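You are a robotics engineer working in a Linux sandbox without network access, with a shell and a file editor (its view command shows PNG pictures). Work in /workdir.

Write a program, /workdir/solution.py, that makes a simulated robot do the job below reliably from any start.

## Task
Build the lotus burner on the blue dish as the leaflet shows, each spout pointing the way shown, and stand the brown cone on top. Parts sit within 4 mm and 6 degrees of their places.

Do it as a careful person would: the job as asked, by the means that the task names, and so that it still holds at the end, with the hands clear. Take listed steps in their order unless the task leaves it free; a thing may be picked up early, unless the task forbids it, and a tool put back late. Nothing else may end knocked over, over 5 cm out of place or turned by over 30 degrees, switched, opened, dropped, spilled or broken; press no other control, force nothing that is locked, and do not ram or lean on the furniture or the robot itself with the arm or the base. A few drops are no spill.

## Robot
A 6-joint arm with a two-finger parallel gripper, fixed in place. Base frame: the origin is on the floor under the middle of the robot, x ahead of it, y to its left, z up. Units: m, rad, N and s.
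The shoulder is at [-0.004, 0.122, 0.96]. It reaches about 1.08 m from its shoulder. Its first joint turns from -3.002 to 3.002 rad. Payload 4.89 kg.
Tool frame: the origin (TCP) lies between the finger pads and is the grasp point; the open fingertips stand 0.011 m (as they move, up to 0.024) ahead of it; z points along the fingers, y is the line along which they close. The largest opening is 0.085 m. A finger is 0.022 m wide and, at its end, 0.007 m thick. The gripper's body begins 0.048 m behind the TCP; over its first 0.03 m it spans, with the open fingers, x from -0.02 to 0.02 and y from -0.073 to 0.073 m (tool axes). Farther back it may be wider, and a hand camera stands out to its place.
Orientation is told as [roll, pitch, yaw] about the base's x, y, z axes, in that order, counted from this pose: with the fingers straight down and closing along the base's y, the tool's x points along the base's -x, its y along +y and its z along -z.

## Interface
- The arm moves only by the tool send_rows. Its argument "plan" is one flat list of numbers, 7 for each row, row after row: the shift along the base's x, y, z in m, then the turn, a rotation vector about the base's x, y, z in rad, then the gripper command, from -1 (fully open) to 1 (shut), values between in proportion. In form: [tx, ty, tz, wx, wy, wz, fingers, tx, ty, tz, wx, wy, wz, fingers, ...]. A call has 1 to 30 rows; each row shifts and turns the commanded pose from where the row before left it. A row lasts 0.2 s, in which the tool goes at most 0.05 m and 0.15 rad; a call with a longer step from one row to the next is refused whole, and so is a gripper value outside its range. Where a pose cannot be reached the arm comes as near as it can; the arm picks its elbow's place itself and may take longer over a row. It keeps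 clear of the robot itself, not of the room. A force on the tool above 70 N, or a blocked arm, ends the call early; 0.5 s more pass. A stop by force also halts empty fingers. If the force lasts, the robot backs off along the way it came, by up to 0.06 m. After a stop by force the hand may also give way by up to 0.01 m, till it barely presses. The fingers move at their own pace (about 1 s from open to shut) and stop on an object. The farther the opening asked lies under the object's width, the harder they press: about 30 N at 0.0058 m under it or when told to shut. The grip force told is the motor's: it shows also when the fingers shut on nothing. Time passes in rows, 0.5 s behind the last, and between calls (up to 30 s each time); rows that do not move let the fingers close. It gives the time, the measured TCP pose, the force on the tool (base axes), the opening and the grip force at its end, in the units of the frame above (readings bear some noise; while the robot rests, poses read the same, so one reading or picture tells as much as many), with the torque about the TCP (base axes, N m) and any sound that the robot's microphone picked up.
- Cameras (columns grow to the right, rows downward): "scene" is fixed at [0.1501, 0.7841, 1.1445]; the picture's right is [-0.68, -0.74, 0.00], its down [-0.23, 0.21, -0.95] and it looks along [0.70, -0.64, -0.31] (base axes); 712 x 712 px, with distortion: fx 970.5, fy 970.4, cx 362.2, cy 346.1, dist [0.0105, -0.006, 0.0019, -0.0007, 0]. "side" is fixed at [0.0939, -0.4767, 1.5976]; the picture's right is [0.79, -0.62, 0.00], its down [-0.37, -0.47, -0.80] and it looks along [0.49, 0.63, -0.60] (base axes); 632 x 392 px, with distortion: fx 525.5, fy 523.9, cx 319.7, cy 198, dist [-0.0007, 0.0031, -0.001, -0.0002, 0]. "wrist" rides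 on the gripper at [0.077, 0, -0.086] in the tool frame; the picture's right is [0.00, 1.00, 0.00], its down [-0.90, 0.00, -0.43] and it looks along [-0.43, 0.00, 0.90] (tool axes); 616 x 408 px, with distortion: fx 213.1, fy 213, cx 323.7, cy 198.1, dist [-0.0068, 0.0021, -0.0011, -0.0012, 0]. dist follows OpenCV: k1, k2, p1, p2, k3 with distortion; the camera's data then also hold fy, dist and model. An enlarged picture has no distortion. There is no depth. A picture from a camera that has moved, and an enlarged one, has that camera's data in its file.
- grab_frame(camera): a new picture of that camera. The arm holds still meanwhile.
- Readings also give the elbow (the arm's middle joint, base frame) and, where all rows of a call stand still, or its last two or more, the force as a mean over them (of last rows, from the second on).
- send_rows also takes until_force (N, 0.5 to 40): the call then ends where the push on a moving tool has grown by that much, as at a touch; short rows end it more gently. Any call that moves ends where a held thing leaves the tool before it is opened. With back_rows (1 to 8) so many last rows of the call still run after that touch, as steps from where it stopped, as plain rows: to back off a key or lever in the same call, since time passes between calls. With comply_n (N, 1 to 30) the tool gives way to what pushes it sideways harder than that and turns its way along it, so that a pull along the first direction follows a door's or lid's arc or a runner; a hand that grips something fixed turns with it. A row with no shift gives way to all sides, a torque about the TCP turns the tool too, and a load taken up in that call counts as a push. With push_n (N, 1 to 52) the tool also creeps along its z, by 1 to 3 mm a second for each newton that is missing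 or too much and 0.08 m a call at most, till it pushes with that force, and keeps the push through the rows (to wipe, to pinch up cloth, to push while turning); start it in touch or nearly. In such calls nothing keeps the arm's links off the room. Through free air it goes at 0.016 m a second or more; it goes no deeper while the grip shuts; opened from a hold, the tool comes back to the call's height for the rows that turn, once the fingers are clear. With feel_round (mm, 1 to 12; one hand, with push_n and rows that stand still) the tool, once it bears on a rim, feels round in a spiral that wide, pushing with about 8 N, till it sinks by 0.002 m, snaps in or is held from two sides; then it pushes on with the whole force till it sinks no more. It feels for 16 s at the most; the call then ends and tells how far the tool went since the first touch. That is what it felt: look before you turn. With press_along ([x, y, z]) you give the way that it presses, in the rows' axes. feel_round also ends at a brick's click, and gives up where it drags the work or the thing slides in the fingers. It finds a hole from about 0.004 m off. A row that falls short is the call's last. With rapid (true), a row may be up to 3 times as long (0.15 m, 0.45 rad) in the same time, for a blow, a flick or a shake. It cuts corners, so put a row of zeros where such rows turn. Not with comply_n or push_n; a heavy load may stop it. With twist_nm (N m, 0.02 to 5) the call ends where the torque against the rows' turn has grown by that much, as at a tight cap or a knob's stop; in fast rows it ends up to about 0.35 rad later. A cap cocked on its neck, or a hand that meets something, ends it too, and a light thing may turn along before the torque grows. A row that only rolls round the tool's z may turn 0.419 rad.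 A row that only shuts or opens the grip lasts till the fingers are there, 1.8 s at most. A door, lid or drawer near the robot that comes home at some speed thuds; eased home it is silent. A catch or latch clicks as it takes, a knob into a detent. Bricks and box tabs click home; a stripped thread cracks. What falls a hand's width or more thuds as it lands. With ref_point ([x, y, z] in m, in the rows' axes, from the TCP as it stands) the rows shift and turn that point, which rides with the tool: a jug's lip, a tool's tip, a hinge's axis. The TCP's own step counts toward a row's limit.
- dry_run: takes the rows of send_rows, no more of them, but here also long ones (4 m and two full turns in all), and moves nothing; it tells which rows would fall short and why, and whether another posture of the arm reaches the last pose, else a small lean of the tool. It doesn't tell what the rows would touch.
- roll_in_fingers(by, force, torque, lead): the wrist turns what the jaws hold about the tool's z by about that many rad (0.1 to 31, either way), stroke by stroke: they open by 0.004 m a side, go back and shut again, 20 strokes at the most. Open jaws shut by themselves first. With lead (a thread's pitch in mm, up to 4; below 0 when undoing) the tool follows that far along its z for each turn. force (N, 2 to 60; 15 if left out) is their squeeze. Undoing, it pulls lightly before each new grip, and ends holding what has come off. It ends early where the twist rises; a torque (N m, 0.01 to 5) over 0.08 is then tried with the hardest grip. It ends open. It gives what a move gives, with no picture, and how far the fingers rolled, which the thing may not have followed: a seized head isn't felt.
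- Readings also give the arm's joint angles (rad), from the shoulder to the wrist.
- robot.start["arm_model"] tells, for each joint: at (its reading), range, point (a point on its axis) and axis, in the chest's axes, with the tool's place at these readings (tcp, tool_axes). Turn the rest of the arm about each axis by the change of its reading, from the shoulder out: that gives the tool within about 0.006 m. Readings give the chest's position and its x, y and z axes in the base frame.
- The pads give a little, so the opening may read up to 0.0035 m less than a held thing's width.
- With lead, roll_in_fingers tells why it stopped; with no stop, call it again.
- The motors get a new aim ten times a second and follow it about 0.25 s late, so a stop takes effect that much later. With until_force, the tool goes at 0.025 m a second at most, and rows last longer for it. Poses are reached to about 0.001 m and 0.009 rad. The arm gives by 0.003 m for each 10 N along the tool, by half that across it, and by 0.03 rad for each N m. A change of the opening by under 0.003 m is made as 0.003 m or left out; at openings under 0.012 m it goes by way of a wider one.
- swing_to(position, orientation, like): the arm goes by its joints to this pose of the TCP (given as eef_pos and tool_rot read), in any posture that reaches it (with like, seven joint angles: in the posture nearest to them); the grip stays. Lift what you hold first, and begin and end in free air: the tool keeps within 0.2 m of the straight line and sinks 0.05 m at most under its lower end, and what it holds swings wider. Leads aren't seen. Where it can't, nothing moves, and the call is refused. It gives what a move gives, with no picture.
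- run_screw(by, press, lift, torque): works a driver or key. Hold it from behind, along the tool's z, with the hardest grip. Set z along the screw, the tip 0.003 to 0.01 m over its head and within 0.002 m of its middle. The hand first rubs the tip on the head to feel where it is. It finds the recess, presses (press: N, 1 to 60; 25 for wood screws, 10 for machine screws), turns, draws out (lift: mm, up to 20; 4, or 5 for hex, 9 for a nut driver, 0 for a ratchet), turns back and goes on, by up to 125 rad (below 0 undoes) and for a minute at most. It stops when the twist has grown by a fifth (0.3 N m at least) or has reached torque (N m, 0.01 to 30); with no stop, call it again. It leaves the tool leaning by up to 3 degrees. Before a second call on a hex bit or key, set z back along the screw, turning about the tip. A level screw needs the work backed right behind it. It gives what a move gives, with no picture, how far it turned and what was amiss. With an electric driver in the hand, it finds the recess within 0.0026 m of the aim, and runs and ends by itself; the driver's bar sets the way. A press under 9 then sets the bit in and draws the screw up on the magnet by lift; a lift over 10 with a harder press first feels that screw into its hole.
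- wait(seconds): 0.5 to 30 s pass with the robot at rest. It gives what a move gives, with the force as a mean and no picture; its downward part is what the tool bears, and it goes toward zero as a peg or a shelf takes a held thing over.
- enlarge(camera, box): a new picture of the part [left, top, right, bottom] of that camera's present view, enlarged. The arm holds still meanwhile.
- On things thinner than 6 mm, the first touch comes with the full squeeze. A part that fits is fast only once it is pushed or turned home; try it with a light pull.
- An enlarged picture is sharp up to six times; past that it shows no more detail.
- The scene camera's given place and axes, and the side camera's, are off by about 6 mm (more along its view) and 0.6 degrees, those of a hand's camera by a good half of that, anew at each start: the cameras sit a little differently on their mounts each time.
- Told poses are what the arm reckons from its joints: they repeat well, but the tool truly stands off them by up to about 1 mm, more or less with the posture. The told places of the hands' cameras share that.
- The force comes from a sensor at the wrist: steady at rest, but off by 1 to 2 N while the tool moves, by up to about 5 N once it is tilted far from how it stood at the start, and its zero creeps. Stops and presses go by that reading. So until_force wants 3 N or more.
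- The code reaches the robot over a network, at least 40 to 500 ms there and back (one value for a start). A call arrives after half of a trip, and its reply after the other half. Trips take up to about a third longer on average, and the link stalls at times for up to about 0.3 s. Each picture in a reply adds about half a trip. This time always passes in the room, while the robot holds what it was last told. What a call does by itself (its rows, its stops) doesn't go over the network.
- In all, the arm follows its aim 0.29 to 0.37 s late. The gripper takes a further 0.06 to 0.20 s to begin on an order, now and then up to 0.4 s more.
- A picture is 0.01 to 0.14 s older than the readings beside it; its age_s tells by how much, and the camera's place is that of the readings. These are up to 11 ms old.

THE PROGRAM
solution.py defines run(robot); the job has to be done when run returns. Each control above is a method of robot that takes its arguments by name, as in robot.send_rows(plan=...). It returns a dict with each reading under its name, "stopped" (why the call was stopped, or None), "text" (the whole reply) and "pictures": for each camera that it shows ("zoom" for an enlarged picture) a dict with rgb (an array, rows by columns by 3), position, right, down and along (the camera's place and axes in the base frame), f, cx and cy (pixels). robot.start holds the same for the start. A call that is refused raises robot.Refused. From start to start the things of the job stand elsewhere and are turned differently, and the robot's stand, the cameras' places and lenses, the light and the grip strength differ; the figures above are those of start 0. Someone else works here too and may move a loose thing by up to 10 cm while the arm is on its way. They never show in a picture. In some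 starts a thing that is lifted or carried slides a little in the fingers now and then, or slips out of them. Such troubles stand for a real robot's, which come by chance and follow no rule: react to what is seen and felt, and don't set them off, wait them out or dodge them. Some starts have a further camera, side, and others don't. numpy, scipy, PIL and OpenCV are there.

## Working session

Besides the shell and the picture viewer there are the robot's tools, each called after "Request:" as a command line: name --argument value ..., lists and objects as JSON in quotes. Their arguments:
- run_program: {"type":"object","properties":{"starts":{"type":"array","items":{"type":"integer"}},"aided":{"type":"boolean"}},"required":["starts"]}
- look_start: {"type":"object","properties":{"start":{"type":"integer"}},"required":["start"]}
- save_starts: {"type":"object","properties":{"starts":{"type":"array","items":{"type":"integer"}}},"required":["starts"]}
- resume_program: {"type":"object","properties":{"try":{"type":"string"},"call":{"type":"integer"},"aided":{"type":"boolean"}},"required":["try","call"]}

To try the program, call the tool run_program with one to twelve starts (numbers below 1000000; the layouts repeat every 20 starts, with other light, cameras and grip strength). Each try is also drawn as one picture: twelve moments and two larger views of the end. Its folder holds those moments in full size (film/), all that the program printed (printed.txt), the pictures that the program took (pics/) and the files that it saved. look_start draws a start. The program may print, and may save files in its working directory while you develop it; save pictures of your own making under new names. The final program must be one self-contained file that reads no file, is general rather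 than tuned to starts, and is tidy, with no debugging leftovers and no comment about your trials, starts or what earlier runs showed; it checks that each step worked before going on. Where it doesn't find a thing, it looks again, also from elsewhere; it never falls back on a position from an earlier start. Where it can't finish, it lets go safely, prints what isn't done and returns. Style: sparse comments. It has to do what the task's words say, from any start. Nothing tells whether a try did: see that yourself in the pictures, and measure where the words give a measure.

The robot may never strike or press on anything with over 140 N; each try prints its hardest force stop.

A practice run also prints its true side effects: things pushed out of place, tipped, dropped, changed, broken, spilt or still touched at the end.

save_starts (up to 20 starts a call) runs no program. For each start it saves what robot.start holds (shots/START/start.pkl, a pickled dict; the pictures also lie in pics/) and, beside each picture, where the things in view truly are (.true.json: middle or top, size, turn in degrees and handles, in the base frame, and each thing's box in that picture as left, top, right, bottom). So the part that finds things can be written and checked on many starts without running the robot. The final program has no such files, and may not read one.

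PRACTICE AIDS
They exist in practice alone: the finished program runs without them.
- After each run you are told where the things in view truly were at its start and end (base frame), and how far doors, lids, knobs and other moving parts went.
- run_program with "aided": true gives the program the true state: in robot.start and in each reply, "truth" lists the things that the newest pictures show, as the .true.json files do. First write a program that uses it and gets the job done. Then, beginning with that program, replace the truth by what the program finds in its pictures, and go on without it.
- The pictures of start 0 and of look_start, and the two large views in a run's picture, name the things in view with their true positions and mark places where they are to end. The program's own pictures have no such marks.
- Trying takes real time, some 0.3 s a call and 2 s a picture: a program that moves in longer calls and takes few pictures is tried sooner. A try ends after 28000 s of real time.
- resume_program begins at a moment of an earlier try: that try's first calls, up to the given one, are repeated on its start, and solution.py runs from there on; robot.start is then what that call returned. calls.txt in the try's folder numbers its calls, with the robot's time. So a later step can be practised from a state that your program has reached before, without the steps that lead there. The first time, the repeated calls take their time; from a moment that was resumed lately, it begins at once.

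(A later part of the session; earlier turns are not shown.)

```bash
cd /workdir && ls && wc -l src/*.py && cat mk.py
```

```text
dbg.py
devlib.py
drops.py
edit.py
explore_lib.py
grid.py
m0.py
m1.py
m2.py
m3.py
m4.py
mk.py
pics
reg.py
runs
shots
solution.py
src
start0
t1.py
t10.py
t11.py
t12.py
t13.py
t14.py
t15.py
t16.py
t2.py
t3.py
t4.py
t5.py
t6.py
t7.py
t8.py
t9.py
tmp
x1.py
x2.py
x3.py
  125 src/p1_core.py
  110 src/p2_view.py
  132 src/p3_fit.py
  193 src/p4_shapes.py
  197 src/p5_arm.py
  352 src/p6_bench.py
  351 src/p7_job.py
 1460 total
import sys
from devlib import build
open('/workdir/solution.py','w').write(build()+(open('/workdir/dbg.py').read() if 'final' not in sys.argv else '')+''.join('\n'+open(f).read() for f in sys.argv[1:] if f.endswith('.py')))
```

```bash
cd /workdir && cat src/p1_core.py src/p2_view.py
```

```text
"""Builds the lotus burner: stems into the dish, bowls onto the stems, the cone on top."""
import itertools

import cv2
import numpy as np
from scipy.ndimage import binary_closing, binary_dilation, binary_opening, maximum_filter1d, minimum_filter1d
from scipy.optimize import least_squares
from scipy.spatial import KDTree
from scipy.spatial.transform import Rotation

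MM = 0.001
DEG = np.pi / 180
UP = np.array([0.0, 0.0, 1.0])


class Trouble(Exception):
    """A step went wrong and has to be taken again."""

    weight = 1


class DeadEnd(Trouble):
    """Trying again is not likely to help."""

    weight = 5


# ---------------------------------------------------------------- geometry

def turn(vector):
    return Rotation.from_rotvec(vector).as_matrix()


def rotvec(matrix):
    return Rotation.from_matrix(matrix).as_rotvec()


def about_z(angle):
    return turn([0.0, 0.0, angle])


def wrap(angle):
    return (angle + np.pi) % (2 * np.pi) - np.pi


def length(v):
    return np.linalg.norm(v, axis=-1)


def unit(v):
    return v / (length(v)[..., None] + 1e-12)


def span(reach, step):
    return np.arange(-round(reach / step), round(reach / step) + 1) * step


def lattice(x=(0,), y=(0,), z=(0,), roll=(0,), pitch=(0,), yaw=(0,)):
    return np.array(list(itertools.product(x, y, z, roll, pitch, yaw)), float)


class Pose:
    def __init__(self, p, R=None):
        self.p = np.array(p, float)
        self.R = np.eye(3) if R is None else np.array(R, float)

    def __call__(self, points):
        return np.asarray(points) @ self.R.T + self.p

    def __mul__(self, other):
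        return Pose(self(other.p), self.R @ other.R)

    def inverse(self):
        return Pose(-self.p @ self.R, self.R.T)

    def shifted(self, shift):
        return Pose(self.p + shift, self.R)

    def at_height(self, z):
        return Pose([*self.p[:2], z], self.R)

    def varied(self, frame, x):
        """Shifted by x[:3] and turned by x[3:], both in that frame."""
        R = turn(frame.R @ x[3:])
        return Pose(frame(x[:3]) + R @ (self.p - frame.p), R @ self.R)

    @property
    def axis(self):
        return self.R[:, 2]

    @property
    def heading(self):
        return np.arctan2(self.R[1, 0], self.R[0, 0])

    @property
    def tilt(self):
        return np.arccos(np.clip(self.R[2, 2], -1, 1))


def close(a, b, distance, angle):
    return length(a.p - b.p) < distance and length(rotvec(a.R @ b.R.T)) < angle


def ring(radius, z, n=24, centre=(0, 0), phase=0.0):
    a = phase + np.arange(n) * 2 * np.pi / n
    return np.c_[centre[0] + radius * np.cos(a), centre[1] + radius * np.sin(a), np.full(n, z)]


def circle(radius, z, n=24, centre=(0, 0)):
    """Edge samples are rows of a point and the edge's direction there."""
    return np.c_[ring(radius, z, n, centre), ring(1.0, 0.0, n, phase=np.pi / 2)]


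def polyline(corners, n, weights=None):
    """n edge samples along a chain of corners, shared out by the links' lengths or weights."""
    links = np.diff(corners, axis=0)
    way = np.r_[0, np.cumsum(length(links) if weights is None else weights)]
    at = np.interp((np.arange(n) + 0.5) / n * way[-1], way, np.arange(len(way)))
    i = at.astype(int)
    return np.c_[corners[i] + links[i] * (at - i)[:, None], unit(links[i])]


def block(low, high, step):
    axes = [np.linspace(a, b, int(np.ceil((b - a) / step)) + 1) for a, b in zip(low, high)]
    return np.stack(np.meshgrid(*axes), -1).reshape(-1, 3)
# ---------------------------------------------------------------- pictures

# Mean and spread of log(R/G), log(B/G) and log(G), counted from the table's wood.
COLOURS = {
    "wood": ((0.0, 0.0, -0.1), (0.04, 0.07, 0.35)),
    "white": ((-0.17, 0.29, 0.4), (0.06, 0.08, 0.35)),
    "blue": ((-0.42, 0.38, -0.6), (0.2, 0.1, 0.4)),
    "green": ((-0.42, 0.02, -0.15), (0.16, 0.11, 0.4)),
    "yellow": ((-0.05, -0.36, 0.1), (0.045, 0.16, 0.3)),
    "pink": ((0.15, 0.27, 0.0), (0.1, 0.08, 0.4)),
    "brass": ((0.16, -0.9, -0.2), (0.11, 0.35, 0.5)),
    "brown": ((0.13, -0.01, -1.0), (0.09, 0.14, 0.3)),
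}


class View:
    """A picture with the pose of its camera."""

    def __init__(self, picture, mount=np.zeros(6)):
        self.rgb = picture["rgb"].astype(np.float32)
        self.size = np.array(self.rgb.shape[1::-1])
        self.f, self.centre = picture["f"], np.array([picture["cx"], picture["cy"]])
        u, _, vt = np.linalg.svd(np.array([picture["right"], picture["down"], picture["along"]]).T)
        self.told = Pose(picture["position"], u @ vt)
        self.remount(mount)
        self.smooth = cv2.GaussianBlur(16 * np.sqrt(self.rgb + 8), (0, 0), 0.8)
        self.hand, self.masks = [], None
        self.hide([])

    def remount(self, mount):
        self.eye = self.told * Pose(mount[:3], turn(mount[3:]))

    def project(self, points):
        q = (points - self.eye.p) @ self.eye.R
        return q[..., :2] / np.maximum(q[..., 2:], 0.01) * self.f + self.centre

    def scale(self, point):
        return self.f / max((point - self.eye.p) @ self.eye.axis, 0.01)

    def hide(self, bodies):
        """Leaves out what lies behind the hand and these convex bodies."""
        self.hidden = np.zeros(self.rgb.shape[:2], np.float32)
        for points in self.hand + bodies:
            if ((points - self.eye.p) @ self.eye.axis).min() > 0.01:
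                cv2.fillConvexPoly(self.hidden, cv2.convexHull(self.project(points).astype(np.int32)), 1.0)

    @staticmethod
    def sample(image, uv):
        flat = uv.reshape(-1, 2).astype(np.float32)
        padded = np.resize(flat, (len(flat) // 512 + 1, 512, 2))
        values = cv2.remap(image, padded, None, cv2.INTER_LINEAR, borderMode=cv2.BORDER_REPLICATE)
        return values.reshape((-1,) + image.shape[2:])[:len(flat)].reshape(uv.shape[:-1] + image.shape[2:])

    def within(self, uv):
        return ((uv > 3) & (uv < self.size - 4)).all(-1)

    def sees(self, uv):
        return self.within(uv) & (self.sample(self.hidden, uv) < 0.1)

    def mask(self, colour):
        """How likely each pixel is to have that colour."""
        if self.masks is None:
            r, g, b = cv2.split(np.log(cv2.GaussianBlur(self.rgb, (0, 0), 0.8) + 4))
            tone = np.dstack([r - g, b - g, g])
            pixels, wood = tone[::4, ::4].reshape(-1, 3), np.array([0.18, -0.33, 4.8])
            for window in (0.14, 0.1, 0.07):
                near = pixels[(np.abs(pixels - wood) < (window, 1.5 * window, 0.8)).all(1)]
                wood = np.median(near, 0) if len(near) > 0.02 * len(pixels) else wood
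            tone -= wood
            odds = {name: np.exp(-0.5 * (((tone - mean) / spread) ** 2).sum(2)) / np.prod(spread)
                    for name, (mean, spread) in COLOURS.items()}
            total = sum(odds.values()) + 0.02
            self.masks = {name: (odd / total).astype(np.float32) for name, odd in odds.items()}
        return self.masks[colour]

    def evidence(self, shape):
        """At half size: 1 where the shape's colour is, -1 where not, 0 where something else may be in front."""
        gaps = np.ones((2 * int(self.f / 160) + 1,) * 2)
        patch = cv2.morphologyEx((self.mask(shape.colour) > 0.5).astype(np.uint8), cv2.MORPH_CLOSE, gaps)
        if shape.has_spout:
            cv2.fillPoly(patch, cv2.findContours(patch, cv2.RETR_EXTERNAL, cv2.CHAIN_APPROX_SIMPLE)[0], 1)
        signs = np.where(self.hidden > 0, patch * (shape.colour != "brass"), 2.0 * patch - 1)
        return cv2.pyrDown(signs.astype(np.float32))

    def outline(self, pose, points, n):
        """Edge samples round a convex body, as this camera sees it; long straight sides get few."""
        uv = self.project(pose(points))
        order = cv2.convexHull(uv.astype(np.float32), returnPoints=False).ravel()
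        order = np.r_[order, order[0]]
        links = length(np.diff(uv[order], axis=0))
        return polyline(points[order], n, np.minimum(links, 1.3 * min(cv2.minAreaRect(uv.astype(np.float32))[1])))

    def normals(self, pose, edges):
        points = pose(edges[:, :3])
        uv = self.project(points)
        along = unit(self.project(points + 1e-4 * edges[:, 3:] @ pose.R.T) - uv)
        return uv, along[:, ::-1] * [-1, 1]

    def find_edges(self, uv, normal, reach):
        """The offset along each normal to the best edge within reach, and its strength."""
        steps = np.arange(-np.ceil(reach) - 1, np.ceil(reach) + 1.01, 0.5)
        profile = sum(self.sample(self.smooth, (uv + k * normal[:, ::-1] * [-1, 1])[:, None]
                                  + steps[:, None] * normal[:, None]) for k in (-2, 0, 2)) / 3
        slope = length(profile[:, 2:] - profile[:, :-2])
        before, here, after, steps = slope[:, :-2], slope[:, 1:-1], slope[:, 2:], steps[2:-2]
        merit = ((here > before) & (here >= after)) * np.sqrt(here) * np.exp(-(steps / reach) ** 2)
        best = np.arange(len(uv)), merit.argmax(1)
        bend = np.minimum(before[best] - 2 * here[best] + after[best], -1e-6)
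        offset = steps[best[1]] + np.clip(0.25 * (before[best] - after[best]) / bend, -0.5, 0.5)
        return offset, here[best] * (merit[best] > 0)
```

```bash
cd /workdir && cat src/p3_fit.py src/p4_shapes.py
```

```text
def fit_edges(views, edges_in, place, x, reaches, prior):
    """Adjusts x till the model place(x) lies on the pictures' edges; also tells the share that does."""
    x, share = np.array(x, float), 0.0
    for reach in reaches:
        pose, found, visible = place(x), [], 0
        for view in views:
            edges = edges_in(view, pose)
            uv, normal = view.normals(pose, edges)
            pixels = max(1.5, reach * view.scale(pose.p))
            offset, strength = view.find_edges(uv, normal, pixels)
            seen = view.sees(uv + pixels * normal) & view.sees(uv - pixels * normal)
            ok, visible = seen & (strength > 1.5), visible + seen.sum()
            found.append((view, edges[ok, :3], (uv + offset[:, None] * normal)[ok], normal[ok],
                          max(0.5, pixels / 4)))

        def misfit(y):
            at = place(y)
            return np.concatenate([((v.project(at(points)) - uv) * normal).sum(1) / spread
                                   for v, points, uv, normal, spread in found])

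        def cost(y):
            r = misfit(y)
            return np.r_[np.sign(r) * np.sqrt(np.log1p(r * r)), prior(y)]

        if len(misfit(x)) < 3 * len(x):
            return x, 0.0
        x = least_squares(cost, x, x_scale=MM, max_nfev=10).x
        share = (np.abs(misfit(x)) < 2).sum() / max(visible, 1)
    return x, share


def refine(views, shape, pose, frame, spreads, reaches=(1.5 * MM, 0.8 * MM, 0.5 * MM)):
    """Fits the pose to the edges; spreads tell how far it may be off in that frame (0: not at all)."""
    spreads = np.array(spreads, float)
    free = np.eye(6)[:, spreads > 0]
    x, share = fit_edges(views, shape.edges, lambda y: pose.varied(frame, free @ y), np.zeros(free.shape[1]),
                         reaches, lambda y: 3 * y / spreads[spreads > 0])
    return pose.varied(frame, free @ x), share


def scan(views, shape, pose, frame, moves, by_colour=False, costs=0.0):
    """The best of these moves of the pose in that frame, and its merit: 0 to 1, less the move's cost."""
    turns, merit, count = turn(moves[:, 3:]), 0.0, 0.0
    for view in views:
        edges = shape.outline(view, pose) if by_colour else shape.edges(view, pose)
        points = pose(edges[:, :3])
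        across = unit(np.cross(edges[:, 3:] @ pose.R.T, points - view.eye.p))
        across *= np.sign((across * (points - pose(shape.middle))).sum(1))[:, None]
        across *= 1.5 * MM if by_colour else max(0.6 * MM, 1 / view.scale(pose.p))
        inner, outer = (view.project(frame(frame.inverse()(points + side * across) @ turns.transpose(0, 2, 1)
                                           + moves[:, None, :3])) for side in (-1, 1))
        step = length(view.sample(view.smooth, inner) - view.sample(view.smooth, outer))
        step = np.sqrt(np.minimum(step / 30, 1))
        if by_colour:
            step *= view.sample(view.mask(shape.colour), inner)
        seen = view.sees(inner) & view.sees(outer)
        merit, count = merit + (step * seen).mean(1), count + seen.mean(1)
    merit = merit / np.maximum(count, 0.6) - costs
    return pose.varied(frame, moves[merit.argmax()]), merit.max()


def match(views, shape, pose):
    return scan(views, shape, pose, pose, lattice())[1]


def colour_share(views, colour, spots, points):
    """For each spot, how much of the points round it have that colour."""
    total, count = 0.0, 0.0
    for view in views:
        uv = view.project(spots[:, None] + points)
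        seen = view.sees(uv)
        total, count = total + (view.sample(view.mask(colour), uv) * seen).mean(1), count + seen.mean(1)
    return total / np.maximum(count, 0.7)


def peaks(spots, values, least, apart, n):
    """Indices of the best spots, no two of them close together."""
    values, best = values.copy(), []
    while len(best) < n and len(values) and values.max() > least:
        best.append(values.argmax())
        values[length(spots - spots[best[-1]]) < apart] = 0
    return best


class Silhouettes:
    """Fits a shape to the patches of its colour, however it lies."""

    def __init__(self, views, shape, point):
        self.views, self.shape, self.point = views, shape, point
        self.evidence = [view.evidence(shape) for view in views]

    def cover(self, pose):
        """The evidence under the shape in that pose, and the shape's area, both in square metres."""
        sums, pieces = np.zeros(2), [pose(piece) for piece in self.shape.pieces]
        for view, evidence in zip(self.views, self.evidence):
            drawn = np.zeros(evidence.shape, np.uint8)
            for piece in pieces:
                cv2.fillConvexPoly(drawn, cv2.convexHull((8 * view.project(piece)).astype(np.int32)), 1, shift=4)
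            area = cv2.countNonZero(drawn) * (2 / view.scale(self.point)) ** 2
            sums += cv2.mean(evidence, drawn)[0] * area, area
        return sums

    def merit(self, pose):
        return self.cover(pose)[0]

    def quality(self, pose):
        evidence, area = self.cover(pose)
        return evidence / max(area, 1e-4)

    def climb(self, pose, steps, free=range(6), axes=None):
        """Improves the pose by ever smaller moves about its middle, along its own axes or the given ones."""
        moves = np.diag([1, 1, 1] + [2 / max(self.shape.height, 2 * self.shape.radius)] * 3)[list(free)]
        best = self.merit(pose)
        for step in steps:
            before = -np.inf
            while best > before:
                before = best
                for move in step * np.vstack([moves, -moves]):
                    trial = pose.varied(Pose(pose(self.shape.middle), pose.R if axes is None else axes), move)
                    best, pose = max((best, pose), (self.merit(trial), trial), key=lambda t: t[0])
        return pose

    def spin(self, pose):
        spins = span(np.pi * self.shape.has_spout, 12 * DEG)
        return max((pose * Pose(np.zeros(3), about_z(a)) for a in spins), key=self.merit)

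    def search(self):
        leans = [(0, 0), (180, 0)] + list(itertools.product((50, 95), range(0, 360, 40)))
        turns = [about_z(heading * DEG) @ turn([0, tilt * DEG, 0]) for tilt, heading in leans]
        poses = [self.climb(Pose(self.point - R @ self.shape.middle, R), (8 * MM, 4 * MM), range(5)) for R in turns]
        poses = [self.climb(self.spin(pose), (2 * MM, MM)) for pose in sorted(poses, key=self.merit)[-5:]]
        return self.climb(self.spin(max(poses, key=self.merit)), (2 * MM, MM, 0.5 * MM, 0.25 * MM))
# ---------------------------------------------------------------- the kit

class Shape:
    """A round thing with its origin in the middle of its foot; the profile is (radius, height) in mm.

    A part also has its width in the fingers, the height of the fingertips when it is taken standing (tips),
    the heights at which it is taken lying (waists) and the tilts in degrees at which it can be set down (rests).
    """

    has_spout = False

    def __init__(self, name, colour, profile, sides=48):
        self.name, self.colour = name, colour
        radii, levels = np.array(profile).T * MM
        self.radius, self.height = radii.max(), levels[-1]
        self.middle = UP * (levels[0] + levels[-1]) / 2
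        self.hull = np.vstack([ring(r, z, sides) for r, z in zip(radii, levels)])
        self.solid = np.vstack([ring(np.interp(z, levels, radii), z, 8 + int(self.radius / MM))
                                for z in np.arange(self.height, levels[0] - MM, -4 * MM)])
        self.core = np.outer(np.linspace(0.3, 0.95, 10), UP * self.height)
        self.marks, self.pieces = np.zeros((0, 6)), [self.hull[::max(sides // 16, 1)]]
        self.pose, self.held, self.placed, self.in_doubt = None, False, False, False

    def lost(self, how):
        self.placed, self.in_doubt = False, True
        return Trouble(f"the {self.name} {how}")

    def outline(self, view, pose):
        return view.outline(pose, self.hull, 60)

    def edges(self, view, pose):
        from_above = pose.inverse()(view.eye.p)[2] > self.height
        return np.vstack([self.outline(view, pose), self.marks if from_above else self.marks[:0]])

    def body(self):
        return self.pose(self.solid)

    def ways_round(self):
        """Its pose, and any other that comes to the same."""
        return [self.pose]

    @property
    def fallen(self):
        return self.pose is not None and self.pose.tilt > DEG

    def pin_down(self, views, pose):
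        """Fits it upright, from a place that is right to a few millimetres."""
        if self.has_spout:
            spins = span(np.pi, 3 * DEG)
            spouts = pose(turn(np.outer(spins, UP)) @ self.spout.mean(0))
            shown = maximum_filter1d(colour_share(views, self.colour, spouts, ring(2 * MM, 0, 4)), 15, mode="wrap")
            moves = lattice(span(1.6 * MM, 0.8 * MM), span(1.6 * MM, 0.8 * MM), yaw=spins)
            pose = scan(views, self, pose, pose, moves, costs=-0.1 * np.resize(shown, len(moves)))[0]
        moves = lattice(span(2 * MM, 0.4 * MM), span(2 * MM, 0.4 * MM), yaw=span(3 * DEG * self.has_spout, DEG))
        pose = scan(views, self, pose, pose, moves)[0]
        return refine(views, self, pose, pose, [0.01, 0.01, 0, 0, 0, 0.1 * self.has_spout], (0.8 * MM, 0.5 * MM))[0]

    def standing(self, view):
        """Its pose near the known one, and whether the view bears that out."""
        moves = lattice(span(12 * MM, MM), span(12 * MM, MM))
        pose, merit = scan([view], self, self.pose, self.pose, moves, True)
        pose = self.pin_down([view], pose)
        return pose, merit > 0.4 and match([view], self, pose) > 0.7

    def in_hand(self, view, tool):
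        """The same between the fingers, where it may have slid or swung."""
        pose, spin = self.pose, self.has_spout
        for moves in (lattice(span(3 * MM, 1.5 * MM), [0], np.arange(-6, 24) * MM, pitch=span(24 * DEG, 4 * DEG),
                              yaw=span(12 * DEG * spin, 4 * DEG)),
                      lattice(span(2 * MM, 0.5 * MM), span(0.5 * MM, 0.5 * MM), span(2 * MM, 0.5 * MM),
                              pitch=span(3 * DEG, 1.5 * DEG), yaw=span(4 * DEG * spin, 2 * DEG))):
            frame = Pose(pose(UP * (self.tips + self.height) / 2), tool.R)
            costs = np.minimum(np.abs(moves) @ [10, 0, 10, 0, 0.3, 0.1], 0.05) + 0.3 * np.abs(moves[:, 4]) * (not spin)
            pose = scan([view], self, pose, frame, moves, costs=costs)[0]
        pose = refine([view], self, pose, frame, [0.002, 0.001, 0.002, 0.01, 0.03, 0.1 * spin])[0]
        return pose, match([view], self, pose) > 0.7

    def sits(self, base, seat, depth, spout=0.0):
        """Its foot goes depth deep into its base, to the point seat there; spout is told in the dish's axes."""
        self.base, self.seat, self.depth = base, np.array(seat), depth
        self.place = Pose(base.place(seat), about_z(spout))
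        return self


class Dish(Shape):
    SOCKETS = np.array([(4, -10), (30, 29), (-17, 34)]) * MM
    PEBBLES = np.array([(-52, -12, 12.3, 11), (-40, -32, 11.3, 8)]) * MM
    FLOOR = 9 * MM

    def __init__(self):
        super().__init__("blue dish", "blue", [(80, 0), (85, 21)], 96)
        self.marks = np.vstack(
            [circle(84.95 * MM, 20.75 * MM, 48), circle(80.35 * MM, 22 * MM, 72)]
            + [circle(r, z, 24, (x, y)) for x, y, z, r in self.PEBBLES]
            + [circle(r * MM, z * MM, 20, at) for at in self.SOCKETS
               for r, z in ((12.5, 29), (8.25, 29), (6.25, 27))])
        self.solid = np.vstack(
            [self.solid, ring(80 * MM, 22 * MM, 120), ring(78 * MM, 14 * MM, 120)]
            + [ring(r * MM, z * MM, 20, at) for at in self.SOCKETS
               for r, z in ((8, 29), (12.5, 29), (12.5, 22), (12.5, 15))]
            + [ring(k * r, z + up * r, 12, (x, y)) for x, y, z, r in self.PEBBLES for k, up in ((1, 0), (0.6, 0.6))])
        self.place = Pose(np.zeros(3))

    def edges(self, view, pose):
        return self.marks


class Foot(Shape):
    def edges(self, view, pose):
        edges = view.outline(pose, self.hull, 120)
        return edges[edges[:, 2] < 8 * MM]


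class Stem(Shape):
    def __init__(self, name, height):
        super().__init__(name, "brass", [(5, 0), (5.9, 1.3), (5.9, height - 1.3), (5, height)])
        self.marks = circle(4.8 * MM, self.height, 24)
        self.width, self.tips = 12 * MM, max(self.height - 50 * MM, 25 * MM)
        self.waists, self.rests = self.height / 2 + span(self.height / 2 - 15 * MM, 12 * MM), (0, 90)
        self.foot = Foot("foot", "brass", [(5, 0), (5.9, 1.3), (5.9, 30)])

    def ways_round(self):
        return [self.pose, self.pose * Pose(UP * self.height, turn([np.pi, 0, 0]))]

    def outline(self, view, pose):
        """The foot of a standing stem may be in a hole."""
        edges = view.outline(pose, self.hull, 80)
        return edges if pose.tilt > 0.3 else edges[edges[:, 2] > min(26 * MM, 0.45 * self.height)]

    def by_top(self, view, shifts):
        """Its sides mirror the room, but its top is an even disc, yellow or glaring."""
        uv = [view.project(self.pose(ring(r * MM, self.height)) + shifts[:, None]) for r in (2.4, 4.1, 5.5)]
        middle, inner, outer = (view.sample(view.smooth, points) for points in uv)
        red, green, blue = inner.mean(1).T
        merit = (np.minimum(length(inner - outer) / 40, 1).mean(1) * np.minimum(4 - 4 * blue / green + (red > 250), 1)
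                 - length(middle - middle.mean(1, keepdims=True)).mean(1) / 60)
        return self.pose.shifted(shifts[merit.argmax()]), merit.max() > 0.5

    def standing(self, view):
        for reach, least in ((2.4 * MM, 0.2), (12 * MM, 0.45)):
            pose, seen = self.by_top(view, lattice(span(reach, 0.4 * MM), span(reach, 0.4 * MM))[:, :3])
            pose, share = refine([view], self, pose, pose, [0.001, 0.001, 0, 0, 0, 0], (0.6 * MM, 0.4 * MM))
            if seen and share > least:
                return pose, True
        return pose, False

    def in_hand(self, view, tool):
        return self.by_top(view, lattice(y=span(0.9 * MM, 0.3 * MM), z=np.arange(-10, 52, 0.5) * MM)[:, :3] @ tool.R.T)

    def swung(self, view, tool):
        """Its pose, turned about its top till its foot is where the view shows it."""
        moves = lattice(roll=span(1.2 * MM, 0.3 * MM), pitch=span(18 * MM, 0.3 * MM))
        return scan([view], self.foot, self.pose, Pose(self.pose(UP * self.height), tool.R), moves / self.height,
                    costs=np.minimum(50 * length(moves), 0.2))[0]


class Bowl(Shape):
    """Twelve-sided, on a collar, with its spout along x."""

    has_spout = True

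    def __init__(self, colour, r, with_ring=False):
        super().__init__(colour + " bowl", colour, [(r - 0.3, 18), (r + 0.1, 29.3), (r - 0.8, 30)], 12)
        side = np.array([(r - 1, 7.05, 27.7), (r + 10.7, 4.3, 27.5)]) * MM
        spout = polyline(np.vstack([side, side[::-1] * [1, -1, 1]]), 36)
        if with_ring:
            inside = [circle(15.8 * MM, 24.8 * MM, 28), circle(12.8 * MM, 23 * MM, 28)]
        else:
            inside = [polyline(np.array([(4, y, 19.5), (r - 8, y, 19.5)]) * MM @ about_z(a * DEG), 4)
                      for a in np.arange(22.5, 360, 45) for y in (-0.45, 0.45)]
        self.marks = np.vstack([polyline(ring((r - 3) * MM, 29.5 * MM, 12)[1:], 44), spout] + inside)
        self.core = ring((r - 2) * MM, 28 * MM, 12)
        self.spout = spout[4:-4:2, :3]
        collar = np.vstack([ring(11.5 * MM, z, 16) for z in (0, 18 * MM)])
        self.pieces += [collar, np.vstack([side, side * [1, -1, 1], side * [1, 1, 0.7], side * [1, -1, 0.7]])]
        self.solid = np.vstack([self.solid, collar, self.spout, self.spout - UP * 8 * MM])
        self.width, self.tips, self.waists, self.rests = (2 * r - 1) * MM, 7 * MM, [24 * MM], (0, 50, 68, 80, 180)


class Cone(Shape):
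    def __init__(self):
        super().__init__("brown cone", "brown", [(11.6, 0), (11.3, 5), (6.3, 34), (3.8, 40)])
        self.width, self.tips, self.waists, self.rests = 18 * MM, 15 * MM, [18 * MM, 22 * MM], (0, 100)


def kit():
    """The dish, and the parts in the leaflet's order."""
    dish = Dish()
    stems = [Stem(name + " stem", height).sits(dish, [*socket, dish.FLOOR], 20 * MM)
             for name, height, socket in zip(("short", "medium", "long"), (46, 82, 118), dish.SOCKETS)]
    bowls = [bowl.sits(stem, UP * (stem.height - 14 * MM), 14 * MM, spout * DEG) for bowl, stem, spout in
             zip((Bowl("green", 29), Bowl("yellow", 26), Bowl("pink", 23, True)), stems, (-108, -123.7, -6.1))]
    return dish, stems + bowls + [Cone().sits(bowls[-1], UP * 18 * MM, 12 * MM)]
```

```bash
cd /workdir && cat src/p5_arm.py
```

```text
# ---------------------------------------------------------------- the arm

DOWN = np.diag([-1.0, 1.0, -1.0])
WIDEST = 85 * MM
SHOULDER = np.array([0.06, 0.0, 0.96])
WRIST_ASIDE = 0.107


def fingertip(opening):
    """How far the fingertips stand ahead of the TCP."""
    return 0.011 + 0.92 * (np.sqrt(0.05715 ** 2 - (opening / 2 - 0.005) ** 2) - 0.043)


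def hand_boxes(narrow, wide):
    """The room the hand takes between two openings: corners of boxes in the tool's frame, for y > 0."""
    a, b, tip = narrow / 2 / MM, wide / 2 / MM, fingertip(narrow) / MM
    return np.array([[(-11, a, tip - 6), (11, b + 7, tip)],
                     [(-11, a, tip - 38), (11, b + 13, tip - 6)],
                     [(-20, a, -66), (20, b + 32, tip - 36)],
                     [(-20, 0, -70), (20, max(b + 32, 50), -48)],
                     [(-20, 0, -110), (20, 62 + 0.3 * b, -62)],
                     [(-57, 0, -125), (100, 15, -79)],
                     [(-40, 0, -170), (40, 40, -85)],
                     [(-60, 0, -300), (60, 60, -170)]]) * MM


def clearance(tool, boxes, points):
    q = tool.inverse()(points[length(points - tool.p) < 0.3])
    q[:, 1] = np.abs(q[:, 1])
    return min(length(np.maximum(np.maximum(low - q, q - high), 0)).min(initial=0.1) for low, high in boxes)


def lowest_point(tool, boxes):
    up = tool.R[2] * [1, -np.sign(tool.R[2, 1]), 1]
    return tool.p[2] + (np.array(boxes) * up).min(1).sum(1).min()


def upright(position, yaw, pitch=0.0):
    return Pose(position, about_z(yaw) @ turn([0, pitch, 0]) @ DOWN)


def bearing(position):
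    """About the angle of the arm's first joint when the tool is there."""
    x, y, _ = position - SHOULDER
    return np.arctan2(y, x) - np.arcsin(WRIST_ASIDE / max(np.hypot(x, y), 0.2))


def lean_and_yaw(tool):
    """The yaw is counted so that it doesn't jump within the last joint's range."""
    lean = unit(np.cross(tool.axis, UP)) * (np.pi - tool.tilt)
    yaw = Pose(tool.p, turn(-lean) @ tool.R @ DOWN).heading
    return np.r_[lean, bearing(tool.p) + wrap(yaw - bearing(tool.p))]


def wrist_joints(tool):
    """The middles of the three housings behind the hand, the forearm's end last."""
    wrist = tool([0, 0, -0.242])
    ahead, left, _ = about_z(bearing(wrist)).T
    inner = wrist - 0.1 * unit(np.cross(tool.axis, left))
    return np.array([wrist, inner, inner - WRIST_ASIDE * left])


def wrist_clearance(tool, points):
    return length(points[:, None] - wrist_joints(tool)).min(initial=1.0) - 0.07


def headroom(tool):
    """How far the arm could lift the tool from there; below 0 if it is out of reach."""
    *flat, z = wrist_joints(tool)[2] - SHOULDER
    return np.sqrt(max(0.808 ** 2 - np.dot(flat, flat), 0)) - abs(z)


def way_out(tool):
    """As near to straight up as open fingers can go past a thing between them."""
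    return unit(UP - tool.R[2, 1] * tool.R[:, 1])


def wrist_allows(tool):
    *lean, yaw = lean_and_yaw(tool)
    return abs(yaw - bearing(tool.p)) < 2.85 - 0.5 * length(np.array(lean))


def path(start, end, step=0.04):
    a, b = np.r_[start.p, lean_and_yaw(start)], np.r_[end.p, lean_and_yaw(end)]
    rows = max(length((b - a)[:3]) / step, (length((b - a)[3:6]) + abs(b[6] - a[6])) / 0.14)
    return [Pose(x[:3], turn(x[3:6]) @ about_z(x[6]) @ DOWN) for x in np.linspace(a, b, int(rows) + 2)]


def through(corners, step):
    poses = corners[:1]
    for corner in corners[1:]:
        if not close(corner, poses[-1], MM, 0.01):
            poses += path(poses[-1], corner, step)[1:]
    return poses


class Arm:
    def __init__(self, robot):
        self.robot, self.state = robot, robot.start
        self.grip = 1 - 2 * min(self.width, WIDEST) / WIDEST
        self.lens = View(robot.start["pictures"]["wrist"])
        self.camera = self.pose.inverse() * self.lens.told
        self.mount = np.zeros(6)
        self.held, self.hold, self.gripped = None, None, None

    @property
    def pose(self):
        return Pose(self.state["eef_pos"], Rotation.from_euler("xyz", self.state["tool_rot"]).as_matrix() @ DOWN)

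    @property
    def width(self):
        return self.state["width"]

    def send(self, poses, **guards):
        """Goes through the poses from the first one on; False if it was stopped."""
        rows = [[*(b.p - a.p), *rotvec(b.R @ a.R.T), self.grip] for a, b in zip(poses, poses[1:])]
        for i in range(0, len(rows), 30):
            reply = self.robot.send_rows(plan=np.ravel(rows[i:i + 30]).tolist(), **guards)
            self.state = self.robot.wait(seconds=0.5) if reply["stopped"] else reply
            self.check_hold()
            if reply["stopped"]:
                return False
            if "out of reach" in reply["text"] and length(self.pose.p - poses[:i + 31][-1].p) > 3 * MM:
                raise Trouble("the arm fell short")
        return True

    def check_hold(self):
        part = self.held
        if not part:
            return
        part.pose = self.pose * self.hold
        if abs(self.width - self.gripped) > 4 * MM:
            self.state = self.robot.wait(seconds=1.0)
            self.gripped = self.width
            if self.width > 3 * MM:
                raise Trouble(f"the {part.name} has shifted in the fingers")
            self.held, part.held = None, False
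            raise part.lost("slipped out of the fingers")

    def follow(self, poses):
        if not self.send(poses):
            raise Trouble("the arm was stopped on its way")

    def move(self, target, step=0.04):
        self.follow(path(self.pose, target, step))

    def feel(self, shift, force=4, step=3 * MM):
        """Goes on in a straight line; False if it touched something."""
        return self.send(path(self.pose, self.pose.shifted(shift), step), until_force=force)

    def align(self, target, point=np.zeros(3)):
        """Brings the tool to the target, and that point of the tool's frame closely so."""
        self.move(target, 0.015)
        for _ in range(3):
            error = target(point) - self.pose(point)
            if length(error[:2]) < 0.5 * MM and abs(error[2]) < 1.5 * MM:
                break
            self.move(self.pose.shifted(0.6 * error))

    def open_to(self, opening):
        self.grip = 1 - 2 * float(np.clip(opening, 0, WIDEST)) / WIDEST
        self.send([self.pose] * 2)
        self.send([self.pose] * 2)

    def grasp(self, part):
        self.open_to(0)
        if abs(self.width - part.width) > 4 * MM:
            raise part.lost("was not gripped properly")
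        hold = self.pose.inverse() * part.pose
        self.held, self.hold, self.gripped = part, Pose(hold.p * [1, 0, 1], hold.R), self.width
        part.held, part.placed = True, False

    def release(self, play):
        self.held.held, self.held = False, None
        self.open_to(self.width + play)

    def picture(self, box):
        reply = self.robot.enlarge(camera="wrist", box=[int(v) for v in box])
        view = View(reply["pictures"]["zoom"], self.mount)
        for low, high in hand_boxes(self.width, self.width)[:4]:
            corners = block([0, low[1] + MM, low[2]], high + MM, 1.0)
            view.hand += [self.pose(corners), self.pose(corners * [1, -1, 1])]
        view.hide([])
        return view

    def close_up(self, points, margin=12 * MM):
        """An enlarged picture that takes in these points."""
        self.lens.told = self.pose * self.camera
        self.lens.remount(self.mount)
        uv, margin = self.lens.project(points), margin * self.lens.scale(points.mean(0))
        low = np.clip(uv.min(0) - margin, 0, self.lens.size - 60)
        return self.picture([*low, *np.clip(uv.max(0) + margin, low + 60, self.lens.size)])

    def overview(self, half_width=0.32):
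        width, height = self.lens.size
        return self.picture([(0.52 - half_width) * width, 0, min(0.52 + half_width, 1) * width,
                             min(2 * half_width, 1) * height])
```

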